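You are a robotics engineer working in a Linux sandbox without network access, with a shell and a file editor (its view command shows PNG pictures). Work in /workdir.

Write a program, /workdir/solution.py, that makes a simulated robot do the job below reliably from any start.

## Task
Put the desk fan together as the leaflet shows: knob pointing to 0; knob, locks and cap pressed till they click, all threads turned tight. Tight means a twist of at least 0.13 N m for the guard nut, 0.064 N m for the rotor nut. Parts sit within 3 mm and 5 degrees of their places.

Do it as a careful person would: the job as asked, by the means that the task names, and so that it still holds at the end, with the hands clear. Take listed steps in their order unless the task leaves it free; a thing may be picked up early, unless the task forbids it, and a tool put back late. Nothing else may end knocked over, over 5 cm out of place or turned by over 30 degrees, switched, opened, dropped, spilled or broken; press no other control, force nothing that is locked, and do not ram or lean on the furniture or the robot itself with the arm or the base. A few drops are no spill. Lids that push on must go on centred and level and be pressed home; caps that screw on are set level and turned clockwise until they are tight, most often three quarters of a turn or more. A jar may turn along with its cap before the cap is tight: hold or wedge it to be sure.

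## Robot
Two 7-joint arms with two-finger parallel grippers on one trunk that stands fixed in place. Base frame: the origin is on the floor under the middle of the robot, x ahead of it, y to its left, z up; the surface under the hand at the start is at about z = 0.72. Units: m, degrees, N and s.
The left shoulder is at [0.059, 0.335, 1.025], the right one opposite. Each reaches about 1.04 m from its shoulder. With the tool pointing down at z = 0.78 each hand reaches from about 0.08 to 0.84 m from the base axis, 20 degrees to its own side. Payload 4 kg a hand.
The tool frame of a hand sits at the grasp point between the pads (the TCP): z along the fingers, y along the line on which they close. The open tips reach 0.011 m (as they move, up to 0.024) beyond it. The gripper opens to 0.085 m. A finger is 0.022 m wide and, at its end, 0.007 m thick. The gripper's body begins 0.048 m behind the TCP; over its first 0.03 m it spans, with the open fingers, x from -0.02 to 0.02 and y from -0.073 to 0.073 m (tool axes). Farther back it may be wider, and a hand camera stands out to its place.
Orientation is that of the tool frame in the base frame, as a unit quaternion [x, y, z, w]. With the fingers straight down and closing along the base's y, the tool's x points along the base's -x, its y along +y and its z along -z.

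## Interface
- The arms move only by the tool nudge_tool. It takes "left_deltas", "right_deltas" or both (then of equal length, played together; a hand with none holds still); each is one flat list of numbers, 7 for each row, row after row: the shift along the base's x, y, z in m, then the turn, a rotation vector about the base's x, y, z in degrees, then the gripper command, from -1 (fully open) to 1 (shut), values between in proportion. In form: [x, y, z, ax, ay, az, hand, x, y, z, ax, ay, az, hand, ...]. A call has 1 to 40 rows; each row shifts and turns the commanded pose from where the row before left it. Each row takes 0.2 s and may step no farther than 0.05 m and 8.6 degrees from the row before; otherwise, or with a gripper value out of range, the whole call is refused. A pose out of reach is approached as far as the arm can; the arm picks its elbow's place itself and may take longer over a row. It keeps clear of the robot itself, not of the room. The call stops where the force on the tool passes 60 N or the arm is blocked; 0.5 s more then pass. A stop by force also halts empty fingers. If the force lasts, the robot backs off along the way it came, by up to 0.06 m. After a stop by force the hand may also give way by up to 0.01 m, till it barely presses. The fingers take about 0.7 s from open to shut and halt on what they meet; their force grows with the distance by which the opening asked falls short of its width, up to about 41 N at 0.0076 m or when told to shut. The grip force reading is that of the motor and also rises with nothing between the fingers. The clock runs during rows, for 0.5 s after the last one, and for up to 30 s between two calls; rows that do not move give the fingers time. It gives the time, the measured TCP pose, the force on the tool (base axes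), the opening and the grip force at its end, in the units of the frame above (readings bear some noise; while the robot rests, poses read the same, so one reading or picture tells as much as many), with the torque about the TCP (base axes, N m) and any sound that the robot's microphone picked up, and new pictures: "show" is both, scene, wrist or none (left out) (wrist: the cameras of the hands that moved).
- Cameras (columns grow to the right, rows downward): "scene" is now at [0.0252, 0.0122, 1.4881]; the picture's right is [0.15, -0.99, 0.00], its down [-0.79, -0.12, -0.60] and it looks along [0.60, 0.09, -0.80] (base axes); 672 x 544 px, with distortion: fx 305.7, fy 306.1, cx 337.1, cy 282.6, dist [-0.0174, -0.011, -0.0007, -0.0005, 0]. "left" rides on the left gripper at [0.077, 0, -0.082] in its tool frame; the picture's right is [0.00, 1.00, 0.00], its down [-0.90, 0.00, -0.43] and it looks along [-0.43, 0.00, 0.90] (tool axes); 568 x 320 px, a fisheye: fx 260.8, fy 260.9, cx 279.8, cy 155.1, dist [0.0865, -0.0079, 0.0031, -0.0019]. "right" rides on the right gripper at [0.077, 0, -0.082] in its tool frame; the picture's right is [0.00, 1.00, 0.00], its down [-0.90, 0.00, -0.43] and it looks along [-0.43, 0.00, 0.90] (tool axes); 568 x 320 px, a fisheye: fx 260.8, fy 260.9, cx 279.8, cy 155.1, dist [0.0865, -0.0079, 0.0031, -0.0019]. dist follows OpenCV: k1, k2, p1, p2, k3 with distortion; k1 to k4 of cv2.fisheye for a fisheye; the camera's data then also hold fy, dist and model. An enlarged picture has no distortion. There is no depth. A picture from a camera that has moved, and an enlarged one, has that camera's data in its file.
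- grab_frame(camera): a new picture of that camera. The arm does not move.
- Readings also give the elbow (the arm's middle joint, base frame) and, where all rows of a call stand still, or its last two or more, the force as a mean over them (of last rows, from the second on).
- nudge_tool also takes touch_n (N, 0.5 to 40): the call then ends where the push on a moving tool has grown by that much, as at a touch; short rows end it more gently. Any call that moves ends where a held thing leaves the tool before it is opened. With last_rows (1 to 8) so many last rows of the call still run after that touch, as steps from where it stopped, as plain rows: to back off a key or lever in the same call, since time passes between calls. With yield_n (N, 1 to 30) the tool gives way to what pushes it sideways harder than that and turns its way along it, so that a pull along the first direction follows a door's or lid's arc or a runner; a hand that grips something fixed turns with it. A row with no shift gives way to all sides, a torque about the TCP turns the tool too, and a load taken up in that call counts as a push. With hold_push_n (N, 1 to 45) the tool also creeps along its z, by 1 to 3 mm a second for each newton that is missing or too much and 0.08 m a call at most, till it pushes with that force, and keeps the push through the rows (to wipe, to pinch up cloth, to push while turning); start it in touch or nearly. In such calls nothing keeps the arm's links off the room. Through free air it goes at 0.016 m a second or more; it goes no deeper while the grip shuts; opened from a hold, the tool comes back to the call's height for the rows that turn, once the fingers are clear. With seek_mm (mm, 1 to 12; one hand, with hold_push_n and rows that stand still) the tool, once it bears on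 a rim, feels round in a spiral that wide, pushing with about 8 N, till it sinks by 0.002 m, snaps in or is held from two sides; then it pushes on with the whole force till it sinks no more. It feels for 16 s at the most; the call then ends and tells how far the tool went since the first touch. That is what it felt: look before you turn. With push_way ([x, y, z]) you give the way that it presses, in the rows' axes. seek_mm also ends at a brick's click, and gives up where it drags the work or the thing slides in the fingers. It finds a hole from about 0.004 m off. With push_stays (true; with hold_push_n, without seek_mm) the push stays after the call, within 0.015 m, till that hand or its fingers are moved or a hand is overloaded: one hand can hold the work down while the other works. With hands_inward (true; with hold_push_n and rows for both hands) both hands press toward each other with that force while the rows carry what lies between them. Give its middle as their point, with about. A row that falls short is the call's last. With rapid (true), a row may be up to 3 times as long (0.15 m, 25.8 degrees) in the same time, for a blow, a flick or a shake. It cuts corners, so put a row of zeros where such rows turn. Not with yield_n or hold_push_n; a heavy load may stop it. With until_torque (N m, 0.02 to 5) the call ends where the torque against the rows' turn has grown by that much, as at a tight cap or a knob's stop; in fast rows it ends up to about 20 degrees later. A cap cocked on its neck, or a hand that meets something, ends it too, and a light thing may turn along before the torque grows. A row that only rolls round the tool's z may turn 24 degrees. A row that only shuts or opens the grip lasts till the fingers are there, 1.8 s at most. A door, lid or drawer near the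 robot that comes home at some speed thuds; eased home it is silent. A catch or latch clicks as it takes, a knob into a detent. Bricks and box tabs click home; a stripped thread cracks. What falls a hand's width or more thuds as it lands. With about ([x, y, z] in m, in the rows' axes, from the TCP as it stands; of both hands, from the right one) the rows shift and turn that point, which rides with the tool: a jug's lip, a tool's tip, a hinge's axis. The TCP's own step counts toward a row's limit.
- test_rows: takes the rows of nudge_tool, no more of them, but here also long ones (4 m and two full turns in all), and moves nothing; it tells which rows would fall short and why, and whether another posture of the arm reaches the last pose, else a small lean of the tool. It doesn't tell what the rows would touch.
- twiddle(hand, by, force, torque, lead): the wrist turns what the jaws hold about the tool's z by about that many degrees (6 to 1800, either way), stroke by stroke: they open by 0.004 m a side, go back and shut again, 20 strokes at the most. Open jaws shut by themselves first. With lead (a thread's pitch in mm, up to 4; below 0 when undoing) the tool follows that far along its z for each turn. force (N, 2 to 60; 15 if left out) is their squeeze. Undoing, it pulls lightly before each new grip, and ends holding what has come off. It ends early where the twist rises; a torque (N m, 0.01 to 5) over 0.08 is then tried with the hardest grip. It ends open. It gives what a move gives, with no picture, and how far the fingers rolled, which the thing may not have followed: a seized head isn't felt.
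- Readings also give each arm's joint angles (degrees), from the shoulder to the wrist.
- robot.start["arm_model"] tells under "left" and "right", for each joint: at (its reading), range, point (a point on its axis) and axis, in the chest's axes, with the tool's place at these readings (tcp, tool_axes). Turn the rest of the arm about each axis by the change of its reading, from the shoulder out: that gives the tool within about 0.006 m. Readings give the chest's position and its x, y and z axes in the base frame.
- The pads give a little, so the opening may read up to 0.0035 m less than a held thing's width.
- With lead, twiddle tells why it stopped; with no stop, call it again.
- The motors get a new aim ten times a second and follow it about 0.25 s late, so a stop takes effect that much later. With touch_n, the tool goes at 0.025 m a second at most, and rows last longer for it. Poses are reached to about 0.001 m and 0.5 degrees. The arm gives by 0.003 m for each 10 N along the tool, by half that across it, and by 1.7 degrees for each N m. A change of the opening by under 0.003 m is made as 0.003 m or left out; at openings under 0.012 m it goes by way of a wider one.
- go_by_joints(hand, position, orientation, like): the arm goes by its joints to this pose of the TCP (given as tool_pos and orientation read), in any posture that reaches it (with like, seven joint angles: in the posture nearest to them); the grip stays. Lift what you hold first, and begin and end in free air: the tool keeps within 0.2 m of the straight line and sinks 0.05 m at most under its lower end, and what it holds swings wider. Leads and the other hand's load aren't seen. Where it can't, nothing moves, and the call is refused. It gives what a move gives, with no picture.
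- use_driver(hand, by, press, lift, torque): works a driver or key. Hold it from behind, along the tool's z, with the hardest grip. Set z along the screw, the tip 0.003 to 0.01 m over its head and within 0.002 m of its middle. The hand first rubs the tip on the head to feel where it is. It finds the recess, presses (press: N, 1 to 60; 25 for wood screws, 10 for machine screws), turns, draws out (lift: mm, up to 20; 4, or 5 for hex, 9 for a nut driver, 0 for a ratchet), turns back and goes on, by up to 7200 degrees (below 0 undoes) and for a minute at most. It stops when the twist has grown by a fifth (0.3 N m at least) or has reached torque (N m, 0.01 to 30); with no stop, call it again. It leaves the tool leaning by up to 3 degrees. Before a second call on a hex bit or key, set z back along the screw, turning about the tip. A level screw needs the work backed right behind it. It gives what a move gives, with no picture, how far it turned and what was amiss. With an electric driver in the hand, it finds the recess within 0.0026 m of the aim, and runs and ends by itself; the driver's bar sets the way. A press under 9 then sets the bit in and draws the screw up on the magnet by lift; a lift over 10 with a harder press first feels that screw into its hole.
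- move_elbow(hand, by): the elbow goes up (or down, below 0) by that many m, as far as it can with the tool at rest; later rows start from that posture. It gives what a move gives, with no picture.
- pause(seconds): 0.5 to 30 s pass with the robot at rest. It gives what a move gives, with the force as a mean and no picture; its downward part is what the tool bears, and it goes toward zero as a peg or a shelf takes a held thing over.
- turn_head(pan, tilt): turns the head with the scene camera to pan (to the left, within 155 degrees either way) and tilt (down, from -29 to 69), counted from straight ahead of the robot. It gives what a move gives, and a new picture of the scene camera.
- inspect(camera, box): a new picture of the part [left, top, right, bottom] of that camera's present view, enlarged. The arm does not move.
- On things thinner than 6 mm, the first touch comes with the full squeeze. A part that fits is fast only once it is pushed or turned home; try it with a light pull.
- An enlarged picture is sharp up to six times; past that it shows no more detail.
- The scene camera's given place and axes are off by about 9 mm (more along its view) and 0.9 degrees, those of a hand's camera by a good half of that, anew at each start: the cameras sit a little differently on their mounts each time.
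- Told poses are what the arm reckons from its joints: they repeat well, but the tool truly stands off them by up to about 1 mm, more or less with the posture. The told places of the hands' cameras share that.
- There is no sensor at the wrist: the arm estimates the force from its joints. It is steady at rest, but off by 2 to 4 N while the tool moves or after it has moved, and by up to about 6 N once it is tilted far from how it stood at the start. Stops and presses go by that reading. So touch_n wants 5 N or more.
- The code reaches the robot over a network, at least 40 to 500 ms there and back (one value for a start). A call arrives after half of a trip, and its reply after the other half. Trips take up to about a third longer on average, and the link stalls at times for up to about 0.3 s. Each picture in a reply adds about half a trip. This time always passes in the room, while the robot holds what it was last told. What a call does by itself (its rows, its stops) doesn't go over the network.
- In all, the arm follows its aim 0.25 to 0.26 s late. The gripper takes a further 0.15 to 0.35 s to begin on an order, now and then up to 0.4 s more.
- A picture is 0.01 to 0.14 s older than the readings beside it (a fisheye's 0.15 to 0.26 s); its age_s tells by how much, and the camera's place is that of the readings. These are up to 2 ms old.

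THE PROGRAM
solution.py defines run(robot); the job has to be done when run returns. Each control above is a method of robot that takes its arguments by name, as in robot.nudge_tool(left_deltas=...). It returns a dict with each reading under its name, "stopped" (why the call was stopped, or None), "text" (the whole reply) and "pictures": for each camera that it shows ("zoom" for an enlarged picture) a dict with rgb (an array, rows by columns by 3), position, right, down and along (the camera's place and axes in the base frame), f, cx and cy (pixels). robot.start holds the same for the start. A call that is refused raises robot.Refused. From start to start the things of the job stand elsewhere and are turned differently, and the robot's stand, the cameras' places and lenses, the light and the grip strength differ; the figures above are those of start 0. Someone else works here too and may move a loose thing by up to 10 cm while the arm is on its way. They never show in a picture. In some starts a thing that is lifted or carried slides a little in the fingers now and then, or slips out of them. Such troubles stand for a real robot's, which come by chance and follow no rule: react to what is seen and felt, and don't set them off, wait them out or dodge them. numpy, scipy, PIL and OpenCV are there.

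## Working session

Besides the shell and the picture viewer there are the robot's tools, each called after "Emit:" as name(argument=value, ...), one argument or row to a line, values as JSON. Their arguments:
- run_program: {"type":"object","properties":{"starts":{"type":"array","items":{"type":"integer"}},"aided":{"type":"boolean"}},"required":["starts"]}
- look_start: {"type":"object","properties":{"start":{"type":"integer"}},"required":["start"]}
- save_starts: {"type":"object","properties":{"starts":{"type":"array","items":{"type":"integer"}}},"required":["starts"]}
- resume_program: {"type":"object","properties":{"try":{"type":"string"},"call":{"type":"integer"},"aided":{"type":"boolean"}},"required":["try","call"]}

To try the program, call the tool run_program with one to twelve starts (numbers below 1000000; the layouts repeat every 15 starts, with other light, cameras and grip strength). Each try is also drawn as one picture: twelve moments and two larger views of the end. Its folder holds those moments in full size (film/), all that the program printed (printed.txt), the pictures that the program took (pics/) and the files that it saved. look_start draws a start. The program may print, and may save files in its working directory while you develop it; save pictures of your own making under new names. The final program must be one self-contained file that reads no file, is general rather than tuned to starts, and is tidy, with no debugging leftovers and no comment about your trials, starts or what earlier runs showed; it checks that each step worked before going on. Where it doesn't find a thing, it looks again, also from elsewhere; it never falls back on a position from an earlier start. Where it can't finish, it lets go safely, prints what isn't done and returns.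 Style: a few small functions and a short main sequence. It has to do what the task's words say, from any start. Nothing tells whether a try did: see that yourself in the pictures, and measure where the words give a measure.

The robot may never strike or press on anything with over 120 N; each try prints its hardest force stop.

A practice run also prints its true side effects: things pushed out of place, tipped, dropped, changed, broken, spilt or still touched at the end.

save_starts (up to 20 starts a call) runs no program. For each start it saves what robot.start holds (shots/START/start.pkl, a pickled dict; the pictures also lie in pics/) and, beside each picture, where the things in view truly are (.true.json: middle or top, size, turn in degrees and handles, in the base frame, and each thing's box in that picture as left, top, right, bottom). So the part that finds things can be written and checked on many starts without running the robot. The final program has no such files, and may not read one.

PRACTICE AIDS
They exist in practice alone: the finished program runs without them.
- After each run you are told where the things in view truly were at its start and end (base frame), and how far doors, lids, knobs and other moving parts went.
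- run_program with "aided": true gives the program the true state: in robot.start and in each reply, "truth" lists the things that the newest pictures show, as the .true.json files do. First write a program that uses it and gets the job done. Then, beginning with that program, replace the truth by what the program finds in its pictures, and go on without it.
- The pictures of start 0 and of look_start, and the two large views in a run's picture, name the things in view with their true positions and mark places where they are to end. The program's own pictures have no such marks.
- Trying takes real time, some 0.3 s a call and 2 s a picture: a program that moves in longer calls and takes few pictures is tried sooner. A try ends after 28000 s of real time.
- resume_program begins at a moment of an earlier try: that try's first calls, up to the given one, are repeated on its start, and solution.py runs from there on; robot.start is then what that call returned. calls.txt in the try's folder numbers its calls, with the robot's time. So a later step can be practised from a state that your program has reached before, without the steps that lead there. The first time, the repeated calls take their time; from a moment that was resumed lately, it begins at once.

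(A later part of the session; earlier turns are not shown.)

Emit:
run_program(
  starts=[104,105,106,107,108,109,110,111,112,113],
  aided=true,
)

```text
start 104: the program crashed; ended at 737 s after 347 calls; force stops 0; side effects: none; picture: runs/024_start104/film.png
truly, at the start (base frame, m): desk fan base middle [0.548, 0.1, 0.798], turned -126.0 degrees; rear fan guard middle [0.497, 0.364, 0.753], turned -89.0 degrees; fan rotor middle [0.694, 0.403, 0.737], turned -44.0 degrees; front fan guard middle [0.502, -0.17, 0.748], turned -90.0 degrees; speed knob middle [0.676, -0.068, 0.732], turned -52.0 degrees; guard nut middle [0.651, 0.279, 0.731], turned -89.0 degrees; rotor nut middle [0.726, 0.28, 0.732], turned -89.0 degrees; guard lock middle [0.629, -0.3, 0.727], turned 92.0 degrees; guard lock middle [0.65, -0.143, 0.731], turned -90.0 degrees; guard lock middle [0.65, -0.197, 0.731], turned -90.0 degrees; guard lock middle [0.65, -0.251, 0.731], turned -90.0 degrees; centre cap middle [0.716, -0.264, 0.73], turned 142.0 degrees; guard draining tray middle [0.59, -0.17, 0.726], turned -90.0 degrees; rotor draining tray middle [0.585, 0.366, 0.726], turned -89.0 degrees; screwdriver middle [0.83, -0.369, 0.731], turned 84.0 degrees
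truly, at the end (base frame, m): desk fan base middle [0.548, 0.1, 0.798], turned -126.0 degrees; rear fan guard middle [0.58, 0.077, 0.849], turned -126.0 degrees; fan rotor middle [0.581, 0.076, 0.855], turned -127.0 degrees; front fan guard middle [0.502, -0.17, 0.748], turned -90.0 degrees; speed knob middle [0.482, 0.149, 0.757], turned -126.0 degrees; guard nut middle [0.58, 0.076, 0.832], turned -43.0 degrees; rotor nut middle [0.766, 0.333, 0.736], turned 19.0 degrees; guard lock middle [0.629, -0.3, 0.727], turned 92.0 degrees; guard lock middle [0.65, -0.143, 0.731], turned -90.0 degrees; guard lock middle [0.65, -0.197, 0.731], turned -90.0 degrees; guard lock middle [0.65, -0.251, 0.731], turned -90.0 degrees; centre cap middle [0.716, -0.264, 0.73], turned 142.0 degrees; cabinet top panel middle [0.484, -0.715, 0.74], turned -94.0 degrees; rotor draining tray middle [0.585, 0.366, 0.726], turned -89.0 degrees; right pink door pivot pin middle [0.658, 0.799, 0.866], slid to -0.0 (shut 0.0, open 0.008); right pink door handle screw middle [0.691, 0.783, 0.884], turned to 0.0 degrees (shut 0.0, open 720.0)
truly, parts that move: right pink door pivot pin slides from 0 (shut) to 8 (open) mm: -0 at the start, -0 to -0 on the way, -0 at the end; right pink door handle screw turns from 0 (shut) to 720 (open) degrees: 0 at the start, 0 to 0 on the way, 0 at the end; left teal door pivot pin slides from 0 (shut) to 8 (open) mm: -0 at the start, -0 to -0 on the way, -0 at the end; left orange cabinet door turns from 0 (shut) to 150 (open) degrees: 0 at the start, 0 to 0 on the way, 0 at the end; right orange cabinet door turns from 0 (shut) to 150 (open) degrees: 0 at the start, 0 to 0 on the way, 0 at the end
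Trying again: the part slipped out of the fingers.
call 212
Trying again: the rotor nut is not where it was.
call 253
Trying again: the rotor nut is not where it was.
call 290
Trying again: the rotor nut is not where it was.
call 327
Trying again: the fingers missed the rotor nut.
call 342
Traceback (most recent call last):
  File "solution.py", line 1189, in insist
    return action(bench, *details)
  File "solution.py", line 1147, in put_on
    pick(bench, way)
    ~~~~^^^^^^^^^^^^
  File "solution.py", line 975, in pick
    raise Trouble(f"the fingers missed the {shape.name}")
<run_path>.Trouble: the fingers missed the rotor nut

During handling of the above exception, another exception occurred:

Traceback (most recent call last):
  File "solution.py", line 1208, in run
    way, *poses = insist(bench, put_on, [s for s in steps if s.shape is steps[0].shape])
                  ~~~~~~^^^^^^^^^^^^^^^^^^^^^^^^^^^^^^^^^^^^^^^^^^^^^^^^^^^^^^^^^^^^^^^^
  File "solution.py", line 1194, in insist
    bench.look_again()
    ~~~~~~~~~~~~~~~~^^
  File "solution.py", line 790, in look_again
    self.find_fan(self.nearest(self.base[:3, 3]))
    ~~~~~~~~~~~~~^^^^^^^^^^^^^^^^^^^^^^^^^^^^^^^^
  File "solution.py", line 747, in find_fan
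    self.take(arm).watch(moved(where, shape.middle), 0.3)
    ~~~~~~~~~^^^^^
  File "solution.py", line 673, in take
    other.park()
    ~~~~~~~~~~^^
  File "solution.py", line 548, in park
    self.note(self.robot.go_by_joints(
              ~~~~~~~~~~~~~~~~~~~~~~~^
  File "solution.py", line 1235, in call
    r = f(**k)
Refused: it found no way there; nothing moved

start 105: the program ran to its end; ended at 998 s after 333 calls; force stops 0; side effects: none; picture: runs/024_start105/film.png
truly, at the start (base frame, m): desk fan base middle [0.557, 0.124, 0.798], turned -91.0 degrees; rear fan guard middle [0.486, 0.361, 0.753], turned -86.0 degrees; fan rotor middle [0.681, 0.409, 0.737], turned -41.0 degrees; front fan guard middle [0.502, -0.17, 0.748], turned -90.0 degrees; speed knob middle [0.725, -0.125, 0.732], turned -90.0 degrees; guard nut middle [0.644, 0.283, 0.731], turned -86.0 degrees; rotor nut middle [0.719, 0.288, 0.732], turned -86.0 degrees; guard lock middle [0.625, -0.089, 0.731], turned -94.0 degrees; guard lock middle [0.644, -0.198, 0.731], turned -29.0 degrees; guard lock middle [0.687, -0.278, 0.731], turned -84.0 degrees; guard lock middle [0.629, -0.248, 0.731], turned 120.0 degrees; centre cap middle [0.744, -0.213, 0.73], turned 90.0 degrees; guard draining tray middle [0.59, -0.17, 0.726], turned -90.0 degrees; rotor draining tray middle [0.574, 0.367, 0.726], turned -86.0 degrees; screwdriver middle [0.83, -0.369, 0.731], turned 84.0 degrees
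truly, at the end (base frame, m): desk fan base middle [0.557, 0.125, 0.798], turned -91.0 degrees; rear fan guard middle [0.597, 0.124, 0.849], turned -91.0 degrees; fan rotor middle [0.597, 0.124, 0.855], turned -91.0 degrees; front fan guard middle [0.497, -0.079, 0.755], turned -89.0 degrees; speed knob middle [0.475, 0.127, 0.757], turned -91.0 degrees; guard nut middle [0.597, 0.124, 0.832], turned 172.0 degrees; rotor nut middle [0.597, 0.124, 0.876], turned -60.0 degrees; guard lock middle [0.625, -0.089, 0.731], turned -94.0 degrees; guard lock middle [0.644, -0.198, 0.731], turned -29.0 degrees; guard lock middle [0.687, -0.278, 0.731], turned -84.0 degrees; guard lock middle [0.629, -0.248, 0.731], turned 120.0 degrees; centre cap middle [0.744, -0.213, 0.73], turned 90.0 degrees; cabinet top panel middle [0.484, -0.715, 0.74], turned -94.0 degrees; rotor draining tray middle [0.574, 0.367, 0.726], turned -86.0 degrees; right pink door pivot pin middle [0.658, 0.799, 0.866], slid to -0.0 (shut 0.0, open 0.008)
truly, parts that move: right pink door pivot pin slides from 0 (shut) to 8 (open) mm: -0 at the start, -0 to -0 on the way, -0 at the end; left pink door pivot pin slides from 0 (shut) to 8 (open) mm: -0 at the start, -0 to -0 on the way, -0 at the end; left teal door pivot pin slides from 0 (shut) to 8 (open) mm: -0 at the start, -0 to -0 on the way, -0 at the end
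Trying again: the part slipped out of the fingers.
call 254
Trying again: the front guard is not where it was.
call 285
Giving up: the front guard is nowhere to be seen. Not done: front guard, lock, lock, lock, lock, cap

start 106: the program ran to its end; ended at 1217 s after 483 calls; force stops 0; side effects: none; picture: runs/024_start106/film.png
truly, at the start (base frame, m): desk fan base middle [0.589, 0.054, 0.798], turned -3.0 degrees; rear fan guard middle [0.55, 0.314, 0.753], turned -92.0 degrees; fan rotor middle [0.749, 0.343, 0.737], turned -47.0 degrees; front fan guard middle [0.549, -0.222, 0.748], turned -90.0 degrees; speed knob middle [0.747, -0.13, 0.732], turned -52.0 degrees; guard nut middle [0.701, 0.222, 0.731], turned -92.0 degrees; rotor nut middle [0.776, 0.219, 0.732], turned -92.0 degrees; guard lock middle [0.636, -0.356, 0.727], turned 145.0 degrees; guard lock middle [0.731, -0.203, 0.731], turned -10.0 degrees; guard lock middle [0.697, -0.248, 0.731], turned -90.0 degrees; guard lock middle [0.694, -0.283, 0.731], turned 47.0 degrees; centre cap middle [0.778, -0.296, 0.73], turned -150.0 degrees; guard draining tray middle [0.637, -0.221, 0.726], turned -90.0 degrees; rotor draining tray middle [0.638, 0.312, 0.726], turned -92.0 degrees
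truly, at the end (base frame, m): desk fan base middle [0.587, 0.055, 0.798], turned -6.0 degrees; rear fan guard middle [0.591, 0.095, 0.849], turned -96.0 degrees; fan rotor middle [0.591, 0.095, 0.855], turned -95.0 degrees; front fan guard middle [0.591, 0.095, 0.888], turned -96.0 degrees; speed knob middle [0.579, -0.027, 0.757], turned -5.0 degrees; guard nut middle [0.591, 0.095, 0.832], turned 167.0 degrees; rotor nut middle [0.591, 0.095, 0.876], turned -66.0 degrees; guard lock middle [0.659, 0.012, 0.877], turned 155.0 degrees; guard lock middle [0.523, 0.178, 0.877], turned -46.0 degrees; guard lock middle [0.508, 0.027, 0.877], turned -50.0 degrees; guard lock middle [0.674, 0.162, 0.877], turned 87.0 degrees; centre cap middle [0.591, 0.095, 0.913], turned -110.0 degrees; cabinet top panel middle [0.534, -0.765, 0.74], turned -94.0 degrees; right pink door pivot pin middle [0.708, 0.749, 0.866], slid to -0.0 (shut 0.0, open 0.008)
truly, parts that move: right pink door pivot pin slides from 0 (shut) to 8 (open) mm: -0 at the start, -0 to -0 on the way, -0 at the end; right orange cabinet door turns from 0 (shut) to 150 (open) degrees: 0 at the start, 0 to 0 on the way, 0 at the end
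The fan is put together.

start 107: the program ran to its end; ended at 1717 s after 645 calls; force stops 0; side effects: none; picture: runs/024_start107/film.png
truly, at the start (base frame, m): desk fan base middle [0.575, 0.019, 0.798], turned 89.0 degrees; rear fan guard middle [0.528, 0.311, 0.753], turned -88.0 degrees; fan rotor middle [0.724, 0.354, 0.737], turned -43.0 degrees; front fan guard middle [0.552, -0.237, 0.748], turned -87.0 degrees; speed knob middle [0.787, -0.146, 0.732], turned -77.0 degrees; guard nut middle [0.684, 0.229, 0.731], turned -88.0 degrees; rotor nut middle [0.759, 0.232, 0.732], turned -88.0 degrees; guard lock middle [0.74, -0.218, 0.731], turned 35.0 degrees; guard lock middle [0.679, -0.172, 0.731], turned -73.0 degrees; guard lock middle [0.671, -0.227, 0.731], turned 4.0 degrees; guard lock middle [0.731, -0.163, 0.731], turned 162.0 degrees; centre cap middle [0.808, -0.249, 0.73], turned -50.0 degrees; guard draining tray middle [0.64, -0.231, 0.726], turned -87.0 degrees; rotor draining tray middle [0.616, 0.314, 0.726], turned -88.0 degrees; screwdriver middle [0.88, -0.418, 0.731], turned 84.0 degrees
truly, at the end (base frame, m): desk fan base middle [0.574, 0.019, 0.798], turned 89.0 degrees; rear fan guard middle [0.534, 0.02, 0.849], turned -91.0 degrees; fan rotor middle [0.534, 0.02, 0.855], turned -90.0 degrees; front fan guard middle [0.535, 0.02, 0.888], turned -91.0 degrees; speed knob middle [0.656, 0.018, 0.757], turned 88.0 degrees; guard nut middle [0.534, 0.02, 0.832], turned -54.0 degrees; rotor nut middle [0.534, 0.02, 0.876], turned -75.0 degrees; guard lock middle [0.46, 0.097, 0.877], turned 65.0 degrees; guard lock middle [0.675, -0.172, 0.731], turned -150.0 degrees; guard lock middle [0.458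, -0.054, 0.877], turned 48.0 degrees; guard lock middle [0.553, -0.195, 0.731], turned -99.0 degrees; centre cap middle [0.809, -0.251, 0.73], turned -51.0 degrees; cabinet top panel middle [0.534, -0.765, 0.74], turned -94.0 degrees; rotor draining tray middle [0.616, 0.314, 0.726], turned -88.0 degrees; right pink door pivot pin middle [0.708, 0.75, 0.866], slid to -0.0 (shut 0.0, open 0.008)
truly, parts that move: right pink door pivot pin slides from 0 (shut) to 8 (open) mm: -0 at the start, -0 to -0 on the way, -0 at the end; left pink door pivot pin slides from 0 (shut) to 8 (open) mm: -0 at the start, -0 to -0 on the way, -0 at the end; right orange cabinet door turns from 0 (shut) to 150 (open) degrees: 0 at the start, 0 to 0 on the way, 0 at the end
Trying again: the knob does not sit right.
call 83
Trying again: the part slipped out of the fingers.
call 309
Trying again: the fan is not where it was.
call 374
Trying again: the part slipped out of the fingers.
call 401
Trying again: the fingers missed the lock.
call 423
Trying again: the lock is not where it was.
call 440
Trying again: the fan is not where it was.
call 507
Trying again: the part slipped out of the fingers.
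call 534
Trying again: the fingers missed the lock.
call 554
Trying again: the fan is not where it was.
call 579
Trying again: the fan is not where it was.
call 610
Trying again: the lock is not where it was.
call 633
Giving up: it failed too often. Not done: lock, lock, cap

start 108: the program ran to its end; ended at 1164 s after 520 calls; force stops 0; side effects: none; picture: runs/024_start108/film.png
truly, at the start (base frame, m): desk fan base middle [0.603, 0.0, 0.798], turned 77.0 degrees; rear fan guard middle [0.493, 0.237, 0.753], turned -89.0 degrees; fan rotor middle [0.69, 0.277, 0.737], turned -44.0 degrees; front fan guard middle [0.502, -0.27, 0.748], turned -90.0 degrees; speed knob middle [0.728, -0.194, 0.732], turned -113.0 degrees; guard nut middle [0.648, 0.153, 0.731], turned -89.0 degrees; rotor nut middle [0.723, 0.154, 0.732], turned -89.0 degrees; guard lock middle [0.676, -0.285, 0.731], turned 146.0 degrees; guard lock middle [0.627, -0.246, 0.731], turned -69.0 degrees; guard lock middle [0.629, -0.315, 0.731], turned 8.0 degrees; guard lock middle [0.661, -0.409, 0.727], turned 107.0 degrees; centre cap middle [0.725, -0.31, 0.73], turned -90.0 degrees; guard draining tray middle [0.59, -0.27, 0.726], turned -90.0 degrees; rotor draining tray middle [0.581, 0.239, 0.726], turned -89.0 degrees; screwdriver middle [0.83, -0.469, 0.731], turned 84.0 degrees
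truly, at the end (base frame, m): desk fan base middle [0.602, 0.002, 0.798], turned 75.0 degrees; rear fan guard middle [0.564, 0.012, 0.849], turned -104.0 degrees; fan rotor middle [0.564, 0.012, 0.855], turned -104.0 degrees; front fan guard middle [0.564, 0.013, 0.888], turned -104.0 degrees; speed knob middle [0.682, -0.019, 0.757], turned 75.0 degrees; guard nut middle [0.564, 0.012, 0.832], turned 156.0 degrees; rotor nut middle [0.564, 0.012, 0.876], turned -74.0 degrees; guard lock middle [0.472, -0.042, 0.877], turned 174.0 degrees; guard lock middle [0.509, 0.104, 0.877], turned -69.0 degrees; guard lock middle [0.656, 0.067, 0.877], turned 40.0 degrees; guard lock middle [0.618, -0.08, 0.877], turned -67.0 degrees; centre cap middle [0.564, 0.013, 0.913], turned -60.0 degrees; right pink door pivot pin middle [0.658, 0.699, 0.866], slid to -0.0 (shut 0.0, open 0.008); cabinet top panel middle [0.484, -0.815, 0.74], turned -94.0 degrees; guard draining tray middle [0.59, -0.27, 0.726], turned -90.0 degrees
truly, parts that move: right pink door pivot pin slides from 0 (shut) to 8 (open) mm: -0 at the start, -0 to -0 on the way, -0 at the end; left pink door pivot pin slides from 0 (shut) to 8 (open) mm: -0 at the start, -0 to -0 on the way, -0 at the end
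Trying again: the knob does not sit right.
call 81
Trying again: the guard nut is not where it was.
call 191
The fan is put together.

start 109: the program ran to its end; ended at 1120 s after 483 calls; force stops 0; side effects: none; picture: runs/024_start109/film.png
truly, at the start (base frame, m): desk fan base middle [0.515, 0.122, 0.798], turned -94.0 degrees; rear fan guard middle [0.488, 0.356, 0.753], turned -86.0 degrees; fan rotor middle [0.683, 0.404, 0.737], turned -41.0 degrees; front fan guard middle [0.494, -0.158, 0.748], turned -89.0 degrees; speed knob middle [0.651, -0.062, 0.732], turned -30.0 degrees; guard nut middle [0.646, 0.278, 0.731], turned -86.0 degrees; rotor nut middle [0.721, 0.283, 0.732], turned -86.0 degrees; guard lock middle [0.679, -0.126, 0.731], turned -160.0 degrees; guard lock middle [0.617, -0.192, 0.731], turned -175.0 degrees; guard lock middle [0.671, -0.167, 0.731], turned 136.0 degrees; guard lock middle [0.625, -0.239, 0.731], turned 136.0 degrees; centre cap middle [0.688, -0.249, 0.73], turned -154.0 degrees; guard draining tray middle [0.582, -0.156, 0.726], turned -89.0 degrees; rotor draining tray middle [0.576, 0.362, 0.726], turned -86.0 degrees; screwdriver middle [0.83, -0.369, 0.731], turned 84.0 degrees
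truly, at the end (base frame, m): desk fan base middle [0.516, 0.124, 0.798], turned -95.0 degrees; rear fan guard middle [0.556, 0.12, 0.849], turned -95.0 degrees; fan rotor middle [0.556, 0.12, 0.855], turned -95.0 degrees; front fan guard middle [0.556, 0.12, 0.888], turned -95.0 degrees; speed knob middle [0.434, 0.131, 0.757], turned -95.0 degrees; guard nut middle [0.556, 0.12, 0.832], turned 168.0 degrees; rotor nut middle [0.556, 0.12, 0.876], turned -20.0 degrees; guard lock middle [0.625, 0.038, 0.877], turned 179.0 degrees; guard lock middle [0.638, 0.189, 0.877], turned -106.0 degrees; guard lock middle [0.487, 0.202, 0.877], turned 114.0 degrees; guard lock middle [0.474, 0.051, 0.877], turned 176.0 degrees; centre cap middle [0.556, 0.12, 0.913], turned 156.0 degrees; cabinet top panel middle [0.484, -0.715, 0.74], turned -94.0 degrees; rotor draining tray middle [0.576, 0.362, 0.726], turned -86.0 degrees; right pink door pivot pin middle [0.658, 0.799, 0.866], slid to -0.0 (shut 0.0, open 0.008)
truly, parts that move: right pink door pivot pin slides from 0 (shut) to 8 (open) mm: -0 at the start, -0 to -0 on the way, -0 at the end; left pink door pivot pin slides from 0 (shut) to 8 (open) mm: -0 at the start, -0 to -0 on the way, -0 at the end
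The fan is put together.

start 110: the program ran to its end; ended at 1168 s after 491 calls; force stops 0; side effects: none; picture: runs/024_start110/film.png
truly, at the start (base frame, m): desk fan base middle [0.585, 0.096, 0.798], turned -32.0 degrees; rear fan guard middle [0.552, 0.37, 0.753], turned -90.0 degrees; fan rotor middle [0.75, 0.405, 0.737], turned -45.0 degrees; front fan guard middle [0.552, -0.17, 0.748], turned -90.0 degrees; speed knob middle [0.771, -0.071, 0.732], turned -45.0 degrees; guard nut middle [0.705, 0.282, 0.731], turned -90.0 degrees; rotor nut middle [0.78, 0.282, 0.732], turned -90.0 degrees; guard lock middle [0.673, -0.093, 0.731], turned -166.0 degrees; guard lock middle [0.756, -0.3, 0.727], turned -129.0 degrees; guard lock middle [0.615, -0.304, 0.727], turned 111.0 degrees; guard lock middle [0.718, -0.133, 0.731], turned -70.0 degrees; centre cap middle [0.796, -0.242, 0.73], turned 153.0 degrees; guard draining tray middle [0.64, -0.17, 0.726], turned -90.0 degrees; rotor draining tray middle [0.64, 0.37, 0.726], turned -90.0 degrees
truly, at the end (base frame, m): desk fan base middle [0.584, 0.098, 0.798], turned -35.0 degrees; rear fan guard middle [0.607, 0.131, 0.849], turned -126.0 degrees; fan rotor middle [0.606, 0.131, 0.855], turned -35.0 degrees; front fan guard middle [0.607, 0.131, 0.888], turned -36.0 degrees; speed knob middle [0.536, 0.031, 0.757], turned -34.0 degrees; guard nut middle [0.607, 0.131, 0.832], turned 165.0 degrees; rotor nut middle [0.607, 0.131, 0.876], turned -65.0 degrees; guard lock middle [0.712, 0.148, 0.877], turned -127.0 degrees; guard lock middle [0.501, 0.114, 0.877], turned 165.0 degrees; guard lock middle [0.624, 0.025, 0.877], turned 105.0 degrees; guard lock middle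 [0.59, 0.236, 0.877], turned -91.0 degrees; centre cap middle [0.607, 0.131, 0.913], turned -168.0 degrees; cabinet top panel middle [0.534, -0.715, 0.74], turned -94.0 degrees; rotor draining tray middle [0.64, 0.37, 0.726], turned -90.0 degrees
truly, parts that move: right pink door pivot pin slides from 0 (shut) to 8 (open) mm: -0 at the start, -0 to -0 on the way, -0 at the end; right orange cabinet door turns from 0 (shut) to 150 (open) degrees: 0 at the start, 0 to 0 on the way, 0 at the end; left teal door pivot pin slides from 0 (shut) to 8 (open) mm: -0 at the start, -0 to -0 on the way, -0 at the end
Trying again: something is in the way to the rotor.
call 179
The fan is put together.

start 111: the program ran to its end; ended at 612 s after 313 calls; force stops 0; side effects: none; picture: runs/024_start111/film.png
truly, at the start (base frame, m): desk fan base middle [0.564, 0.043, 0.798], turned -77.0 degrees; rear fan guard middle [0.498, 0.299, 0.753], turned -86.0 degrees; fan rotor middle [0.693, 0.349, 0.737], turned -41.0 degrees; front fan guard middle [0.494, -0.229, 0.748], turned -89.0 degrees; speed knob middle [0.728, -0.155, 0.732], turned 0.0 degrees; guard nut middle [0.658, 0.223, 0.731], turned -86.0 degrees; rotor nut middle [0.732, 0.229, 0.732], turned -86.0 degrees; guard lock middle [0.626, -0.232, 0.731], turned 68.0 degrees; guard lock middle [0.635, -0.272, 0.731], turned -20.0 degrees; guard lock middle [0.674, -0.202, 0.731], turned 163.0 degrees; guard lock middle [0.644, -0.306, 0.731], turned -89.0 degrees; centre cap middle [0.74, -0.256, 0.73], turned -121.0 degrees; rotor draining tray middle [0.586, 0.305, 0.726], turned -86.0 degrees; guard draining tray middle [0.582, -0.227, 0.726], turned -89.0 degrees
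truly, at the end (base frame, m): desk fan base middle [0.564, 0.043, 0.798], turned -77.0 degrees; rear fan guard middle [0.498, 0.299, 0.753], turned -86.0 degrees; fan rotor middle [0.693, 0.349, 0.737], turned -41.0 degrees; front fan guard middle [0.494, -0.229, 0.748], turned -89.0 degrees; speed knob middle [0.759, -0.171, 0.732], turned 139.0 degrees; guard nut middle [0.658, 0.223, 0.731], turned -86.0 degrees; rotor nut middle [0.732, 0.229, 0.732], turned -86.0 degrees; guard lock middle [0.626, -0.232, 0.731], turned 68.0 degrees; guard lock middle [0.635, -0.272, 0.731], turned -20.0 degrees; guard lock middle [0.674, -0.202, 0.731], turned 163.0 degrees; guard lock middle [0.644, -0.306, 0.731], turned -89.0 degrees; centre cap middle [0.74, -0.256, 0.73], turned -121.0 degrees; cabinet top panel middle [0.484, -0.765, 0.74], turned -94.0 degrees; right pink door pivot pin middle [0.658, 0.749, 0.866], slid to -0.0 (shut 0.0, open 0.008); rotor draining tray middle [0.586, 0.305, 0.726], turned -86.0 degrees
truly, parts that move: right pink door pivot pin slides from 0 (shut) to 8 (open) mm: -0 at the start, -0 to -0 on the way, -0 at the end; right orange cabinet door turns from 0 (shut) to 150 (open) degrees: 0 at the start, 0 to 0 on the way, 0 at the end; left orange cabinet door turns from 0 (shut) to 150 (open) degrees: 0 at the start, 0 to 0 on the way, 0 at the end; left pink door pivot pin slides from 0 (shut) to 8 (open) mm: -0 at the start, -0 to -0 on the way, -0 at the end; left teal door handle screw turns from 0 (shut) to 720 (open) degrees: -0 at the start, -0 to -0 on the way, -0 at the end; left teal door pivot pin slides from 0 (shut) to 8 (open) mm: -0 at the start, -0 to -0 on the way, -0 at the end
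Trying again: the part slipped out of the fingers.
call 80
Trying again: the knob is not where it was.
call 127
Trying again: the knob is not where it was.
call 170
Trying again: the knob is not where it was.
call 213
Trying again: the knob is not where it was.
call 256
Trying again: the knob is not where it was.
call 301
Giving up: it failed too often. Not done: knob, rear guard, guard nut, rotor, rotor nut, front guard, lock, lock, lock, lock, cap

start 112: the program ran to its end; ended at 1496 s after 517 calls; force stops 0; side effects: none; picture: runs/024_start112/film.png
truly, at the start (base frame, m): desk fan base middle [0.61, 0.042, 0.798], turned 178.0 degrees; rear fan guard middle [0.541, 0.307, 0.753], turned -90.0 degrees; fan rotor middle [0.739, 0.343, 0.737], turned -45.0 degrees; front fan guard middle [0.578, -0.217, 0.748], turned 2.0 degrees; speed knob middle [0.776, -0.155, 0.732], turned -116.0 degrees; guard nut middle [0.694, 0.22, 0.731], turned -90.0 degrees; rotor nut middle [0.769, 0.22, 0.732], turned -90.0 degrees; guard lock middle [0.7, -0.139, 0.731], turned -90.0 degrees; guard lock middle [0.727, -0.205, 0.731], turned 66.0 degrees; guard lock middle [0.717, -0.351, 0.727], turned -55.0 degrees; guard lock middle [0.7, -0.301, 0.731], turned -90.0 degrees; centre cap middle [0.784, -0.294, 0.73], turned -156.0 degrees; rotor draining tray middle [0.629, 0.308, 0.726], turned -90.0 degrees; guard draining tray middle [0.64, -0.22, 0.726], turned -90.0 degrees
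truly, at the end (base frame, m): desk fan base middle [0.612, 0.042, 0.798], turned 177.0 degrees; rear fan guard middle [0.609, 0.002, 0.849], turned -93.0 degrees; fan rotor middle [0.61, 0.002, 0.855], turned -92.0 degrees; front fan guard middle [0.61, 0.002, 0.888], turned -3.0 degrees; speed knob middle [0.616, 0.124, 0.757], turned 177.0 degrees; guard nut middle [0.61, 0.002, 0.832], turned -58.0 degrees; rotor nut middle [0.61, 0.002, 0.876], turned -77.0 degrees; guard lock middle [0.7, -0.139, 0.731], turned -90.0 degrees; guard lock middle [0.538, 0.081, 0.877], turned 3.0 degrees; guard lock middle [0.717, -0.351, 0.727], turned -55.0 degrees; guard lock middle [0.704, -0.294, 0.731], turned -67.0 degrees; centre cap middle [0.784, -0.294, 0.73], turned -156.0 degrees; cabinet top panel middle [0.534, -0.765, 0.74], turned -94.0 degrees; rotor draining tray middle [0.629, 0.308, 0.726], turned -90.0 degrees; right pink door pivot pin middle [0.708, 0.749, 0.866], slid to -0.0 (shut 0.0, open 0.008)
truly, parts that move: right pink door pivot pin slides from 0 (shut) to 8 (open) mm: -0 at the start, -0 to -0 on the way, -0 at the end; right pink door handle screw turns from 0 (shut) to 720 (open) degrees: 0 at the start, 0 to 0 on the way, 0 at the end; right orange cabinet door turns from 0 (shut) to 150 (open) degrees: 0 at the start, 0 to 0 on the way, 0 at the end
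Trying again: the front guard is not where it was.
call 249
Trying again: the fan is not where it was.
call 344
Trying again: the fan is not where it was.
call 375
Trying again: the fan is not where it was.
call 406
Trying again: the fan is not where it was.
call 437
Trying again: the fan is not where it was.
call 468
Trying again: the fan is not where it was.
call 499
Giving up: it failed too often. Not done: lock, lock, lock, cap

start 113: the program ran to its end; ended at 536 s after 197 calls; force stops 0; side effects: none; picture: runs/024_start113/film.png
truly, at the start (base frame, m): desk fan base middle [0.546, -0.06, 0.798], turned -10.0 degrees; rear fan guard middle [0.503, 0.202, 0.753], turned -87.0 degrees; fan rotor middle [0.698, 0.248, 0.737], turned -42.0 degrees; front fan guard middle [0.502, -0.32, 0.748], turned -90.0 degrees; speed knob middle [0.736, -0.294, 0.732], turned -35.0 degrees; guard nut middle [0.66, 0.123, 0.731], turned -87.0 degrees; rotor nut middle [0.735, 0.127, 0.732], turned -87.0 degrees; guard lock middle [0.625, -0.453, 0.727], turned -113.0 degrees; guard lock middle [0.692, -0.246, 0.731], turned 41.0 degrees; guard lock middle [0.621, -0.314, 0.731], turned -87.0 degrees; guard lock middle [0.626, -0.366, 0.731], turned -46.0 degrees; centre cap middle [0.761, -0.382, 0.73], turned -54.0 degrees; rotor draining tray middle [0.59, 0.207, 0.726], turned -87.0 degrees; guard draining tray middle [0.59, -0.32, 0.726], turned -90.0 degrees
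truly, at the end (base frame, m): desk fan base middle [0.545, -0.059, 0.798], turned -9.0 degrees; rear fan guard middle [0.551, -0.02, 0.849], turned -99.0 degrees; fan rotor middle [0.698, 0.248, 0.737], turned -42.0 degrees; front fan guard middle [0.502, -0.32, 0.748], turned -90.0 degrees; speed knob middle [0.532, -0.14, 0.757], turned -10.0 degrees; guard nut middle [0.551, -0.02, 0.832], turned 152.0 degrees; rotor nut middle [0.735, 0.127, 0.732], turned -87.0 degrees; guard lock middle [0.625, -0.453, 0.727], turned -113.0 degrees; guard lock middle [0.692, -0.246, 0.731], turned 41.0 degrees; guard lock middle [0.621, -0.314, 0.731], turned -87.0 degrees; guard lock middle [0.626, -0.366, 0.731], turned -46.0 degrees; centre cap middle [0.761, -0.382, 0.73], turned -54.0 degrees; right pink door pivot pin middle [0.658, 0.65, 0.866], slid to -0.0 (shut 0.0, open 0.008); right pink door handle screw middle [0.691, 0.633, 0.884], turned to 0.0 degrees (shut 0.0, open 720.0); guard draining tray middle [0.59, -0.32, 0.726], turned -90.0 degrees
truly, parts that move: right pink door pivot pin slides from 0 (shut) to 8 (open) mm: -0 at the start, -0 to -0 on the way, -0 at the end; right pink door handle screw turns from 0 (shut) to 720 (open) degrees: 0 at the start, 0 to 0 on the way, 0 at the end
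Trying again: the guard nut is not where it was.
call 175
Trying again: the guard nut is not where it was.
call 183
Trying again: the guard nut is not where it was.
call 191
Giving up: it failed too often. Not done: guard nut, rotor, rotor nut, front guard, lock, lock, lock, lock, cap
```

```bash
cd /workdir/dev; wc -l p*.py harness.py; cat p0_head.py p1_models.py
```

```text
   82 p0_head.py
  140 p1_models.py
  128 p2_vision.py
   68 p2b_search.py
  179 p3_arm.py
   44 p4_calib.py
  195 p5_bench.py
  281 p6_handle.py
   99 p7_main.py
  105 harness.py
 1321 total
"""Puts the desk fan together, in the order of its leaflet.

Every part is known by the shape of its edges. The hand cameras, first calibrated on the fan's
base, find a part before it is gripped, measure it in the fingers and check it once it is placed.
Lengths are in metres and angles in degrees; the drawings of the parts are in millimetres.
"""
from collections import namedtuple
from contextlib import suppress
from dataclasses import dataclass
from functools import cache, partial
from itertools import product

import cv2
import numpy as np
from scipy.optimize import least_squares, linear_sum_assignment
from scipy.spatial.transform import Rotation

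MM = 0.001
TABLE = 0.72
UP = np.array([0.0, 0.0, 1.0])
RNG = np.random.default_rng(0)


class Trouble(Exception):
    """An attempt that failed, and that may be repeated."""


class Lost(Exception):
    """Something without which the job cannot go on."""


# ---------------------------------------------------------------- poses

def pose(at=(0, 0, 0), yaw=0.0):
    """The upright pose at a place, as a 4 x 4 matrix."""
    return twist([*at, 0, 0, np.radians(yaw)])


def twist(six):
    """The pose for a shift and a rotation vector."""
    out = np.eye(4)
    out[:3, :3], out[:3, 3] = Rotation.from_rotvec(six[3:]).as_matrix(), six[:3]
    return out


def moved(frame, points):
    return np.asarray(points) @ frame[:3, :3].T + frame[:3, 3]


def raised(frame, height):
    return pose(UP * height) @ frame


def inv(frame):
    return np.linalg.inv(frame)


def unit(vectors):
    return vectors / (np.linalg.norm(vectors, axis=-1, keepdims=True) + 1e-12)


def wrap(angle, period=360):
    return (angle + period / 2) % period - period / 2


def bearing(vector):
    return np.degrees(np.arctan2(vector[1], vector[0]))


def yaw_of(frame):
    return bearing(frame[:, 1]) - 90


def tilt_of(frame):
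    return np.degrees(np.arccos(np.clip(frame[2, 2], -1, 1)))


def apart(a, b):
    """The level distance between two poses."""
    return np.linalg.norm(a[:2, 3] - b[:2, 3])




# ---------------------------------------------------------------- drawings of the parts

BLUE, YELLOW, RED, INK = (-0.7, 0, 0.7), (0.7, 0, -0.7), (0.8, -0.4, -0.4), (1, 0, -0.3)


def edge(points, outward, z, fillet=0.0, facing=1, tone=(0, 0, 0)):
    """Rows of: a point on a level edge, the normals of its wall and face, rounding, colour."""
    rows = np.zeros((len(points), 13))
    rows[:, :2], rows[:, 2], rows[:, 3:5] = np.multiply(points, MM), z * MM, outward
    rows[:, 8], rows[:, 9], rows[:, 10:] = facing, fillet * MM, np.multiply(tone, facing)
    return rows


def spokes(count, start=0.0, span=360.0):
    angles = np.radians(start + span * (np.arange(count) + 0.5) / count)
    return np.c_[np.cos(angles), np.sin(angles)]


def circle(radius, z, count=48, hole=False, at=(0, 0), arc=(0, 360), **kind):
    out = spokes(count, *arc)
    return edge(out * radius + at, -out if hole else out, z, **kind)


def box(half_x, half_y, z, count=12, corner=1.0, hole=False, at=(0, 0), **kind):
    half, along = np.array([half_x, half_y]), np.linspace(-1, 1, count)[:, None]
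    out = np.repeat(spokes(4, -45).round(), count, axis=0)
    points = out * half + np.tile(along, (4, 1)) * abs(out[:, ::-1]) * (half - corner)
    return edge(points + at, -out if hole else out, z, **kind)


def outline(corners, z, parts=1, **kind):
    """The edge of a polygon whose corners go clockwise round its matter."""
    corners = np.c_[corners, z * np.ones(len(corners))]
    sides = np.roll(corners, -1, axis=0) - corners
    points = np.vstack([corners + sides * (part + 0.5) / parts for part in range(parts)])
    outward = np.tile(unit(sides[:, :2])[:, ::-1] * [-1, 1], (parts, 1))
    return edge(points[:, :2], outward, points[:, 2], **kind)


def fluted(radius, depth, lobes, z, phase, **kind):
    angles = 2 * np.pi * np.arange(8 * lobes) / (8 * lobes)
    reach = radius - depth * (1 - np.cos(lobes * (angles - np.radians(phase)))) / 2
    return outline((np.c_[np.cos(angles), np.sin(angles)] * reach[:, None])[::-1], z, **kind)


def dots(points, z):
    return np.c_[points, np.full(len(points), z)] * MM


class Shape:
    """A thing's edges, its colours, the drums that hide them, and the turn after which it repeats."""

    def __init__(self, name, edges, marks=(), drums=((0, 0, 0),), period=0, wires=()):
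        self.name, self.edges, self.marks = name, np.vstack(edges), marks
        self.drums, self.period = drums, period
        self.radius = np.linalg.norm(self.edges[:, :2], axis=1).max()
        self.height = self.edges[:, 2].max()
        self.middle = (self.edges[:, :3].min(0) + self.edges[:, :3].max(0)) / 2
        self.size = np.linalg.norm(self.edges[:, :3] - self.middle, axis=1).max()
        self.hull = np.vstack([self.edges[:, :3]] + [dots(spokes(8 + int(radius)) * radius, z)
                                                     for radius, *ends in (*drums, *wires) for z in ends])

    def under(self, part, point):
        """This shape with a round part standing on it."""
        shown = np.linalg.norm(self.edges[:, :2] - point[:2], axis=1) > part.radius + 2 * MM
        return Shape(self.name, [self.edges[shown], part.edges + np.r_[point, np.zeros(10)]],
                     period=self.period)


CORNERS = spokes(4) * 107
STEM = (0, -122)
FIGURES = [
    [-8, 231, -21, 238, -30, 252, -34, 269, -34, 297, -30, 312, -20, 326, -9, 330, 8, 330, 19, 324,
     29, 311, 33, 292, 32, 267, 28, 249, 21, 238, 8, 232],
    [-2, 248, 8, 252, 12, 270, 11, 302, 8, 309, 2, 314, -9, 309, -13, 294, -12, 258, -9, 252],
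    [208, 96, 208, 112, 229, 113, 229, 173, 208, 162, 207, 176, 231, 194, 252, 194, 252, 113,
     272, 112, 272, 96],
    [216, -129, 216, -110, 256, -70, 261, -58, 252, -46, 242, -49, 235, -59, 216, -56, 224, -38,
     240, -30, 259, -30, 271, -34, 282, -50, 281, -69, 274, -80, 243, -112, 284, -114, 284, -129]]
BLADE = np.array([
    (23.8, -7.6, 7.5), (23.2, 7.4, 16.9), (31.4, 14.2, 18.1), (41.6, 26, 19.1), (53.9, 43.1, 19.9),
    (61, 44.7, 18.7), (70.6, 41.3, 16.7), (78.9, 22, 12.7), (81.4, 8.7, 10), (81.7, -6.5, 7),
    (73.6, -17.3, 4.9), (66, -21.4, 4), (58.6, -20.9, 4), (47.4, -17.6, 4.4)])

DIGITS = Shape("digits", [outline(np.reshape(figure, (-1, 2)) / 10 + STEM, 28.2, 2, tone=INK)
                          for figure in FIGURES], drums=[(41, 28, 100)], period=360)
SHAFT = Shape("shaft", [circle(11.5, 115, 32), circle(7, 122.3, 24), box(3.7, 3.7, 147.2, 5, 1),
                        circle(2.4, 156, 12)], drums=[(7, 115, 122), (4, 122, 147), (2.8, 147, 156)])
MOTOR = Shape("motor", [circle(40.9, 100, 64, fillet=2.2), box(15.8, 15.8, 104.4, 10, 2),
                        SHAFT.edges[::2]], drums=[(41, 28, 100), (12, 100, 114), *SHAFT.drums])
BASE = Shape(
    "base", [box(74.8, 109.8, 28, 24, 32, at=(0, -40), fillet=4, tone=BLUE),
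             box(74.8, 109.8, 0, 24, 32, at=(0, -40), fillet=3, facing=-1, tone=BLUE),
             MOTOR.edges, DIGITS.edges[::2]],
    [("blue", dots(spokes(12) * (62, 90) + (0, -40), 28)), ("pale", dots(spokes(8) * 30, 100))],
    MOTOR.drums, 360)
TRAY = Shape("tray", [box(119.5, 194.5, 12, 81, 12), box(117, 192, 12, 80, 12, hole=True)],
             [("grey", box(107, 182, 4, 8, 12)[:, :3]), ("table", box(137, 212, 0, 8, 12)[:, :3])],
             period=180)
REAR_GUARD = Shape(
    "rear guard", [circle(97, 44, 96), circle(92, 44, 96, hole=True), circle(97, 32, facing=-1),
                   circle(35.8, 4.6), box(16.2, 16.2, 4.6, 12, 2, hole=True),
                   *[circle(8.9, 43.5, 16, at=at, arc=(bearing(at) - 90, 180)) for at in CORNERS],
                   *[circle(1.8, 58, 6, at=at) for at in CORNERS]],
    [("pale", dots(spokes(12) * 94.5, 44))], period=90, wires=[(92, 20), (85, 9), (72, 4), (54, 3)])
FRONT_GUARD = Shape(
    "front guard", [circle(96.8, 9.2, 96, tone=BLUE, fillet=0.01),
                    circle(96.8, 0, 96, tone=BLUE, facing=-1),
                    circle(25.9, 42.2, fillet=1.5), circle(12, 49, 32),
                    *[circle(3.1, 5.2, 10, at=at, hole=True) for at in CORNERS],
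                    *[circle(9.3, 5.2, 20, at=at, arc=(bearing(at) - 110, 220), tone=BLUE, fillet=0.01)
                      for at in CORNERS]],
    [("pale", dots(spokes(6) * 16, 42))], [(26, 28, 42), (13, 42, 48.5)], 90,
    [(92, 15), (85, 24), (70, 29), (55, 30), (40, 30)])
ROTOR = Shape(
    "rotor", [circle(20.9, 26.2, 64, fillet=1), box(4.2, 4.2, 26.2, 8, hole=True),
              *[outline(moved(pose(yaw=yaw), BLADE)[:, :2], BLADE[:, 2], 3, tone=BLUE)
                for yaw in range(0, 360, 90)]],
    [("blue", dots(np.r_[spokes(4) * 14, spokes(4, -35) * 55], 15))], [(21, 0, 25)], 90)
GUARD_NUT = Shape(
    "guard nut", [fluted(23.4, 2.3, 12, 14, 15), circle(13.35, 14, hole=True),
                  circle(23.9, 1.3, facing=-1, tone=BLUE)],
    [("blue", dots(spokes(8) * 17.5, 14))], period=30)
ROTOR_NUT = Shape("rotor nut", [fluted(13.1, 1.8, 8, 15.6, 22.5), circle(14, 0.5, facing=-1)],
                  [("pale", dots(spokes(8) * 7, 16))], period=45)
KNOB = Shape(
    "knob", [fluted(14, 0.6, 18, 16, 10, fillet=1.5)[::2], circle(14.1, 0, facing=-1),
             box(1.2, 4.95, 16.5, 10, 0.4, at=(0, 6.9), tone=RED)],
    [("red", dots([(0, 4), (0, 7), (0, 10)], 16.5)), ("pale", dots(spokes(5, 135, 270) * 8, 16))],
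    period=360)
LOCK = Shape("lock", [circle(7.4, 14.6, 32), circle(7.8, 14, 24, fillet=0.01, tone=YELLOW),
                      circle(7.8, 0, facing=-1, tone=YELLOW)], [("yellow", dots(spokes(4) * 4, 15))])
CAP = Shape("cap", [circle(20.1, 12.8, 32), circle(20.6, 12, 24, fillet=0.01, tone=BLUE),
                    circle(20.6, 0, facing=-1, tone=BLUE)],
            [("blue", dots(np.r_[spokes(4) * 15, spokes(4) * 5], 13))])
PIN = Shape("pin", [circle(1.8, 8.8, 16), circle(9.3, 0, 32, arc=(-65, 220), tone=BLUE, fillet=0.01),
                    circle(96.8, 4, 24, at=-CORNERS[0], arc=(22, 46), tone=BLUE, fillet=0.01)],
            drums=[(3, 0, 8)])
```

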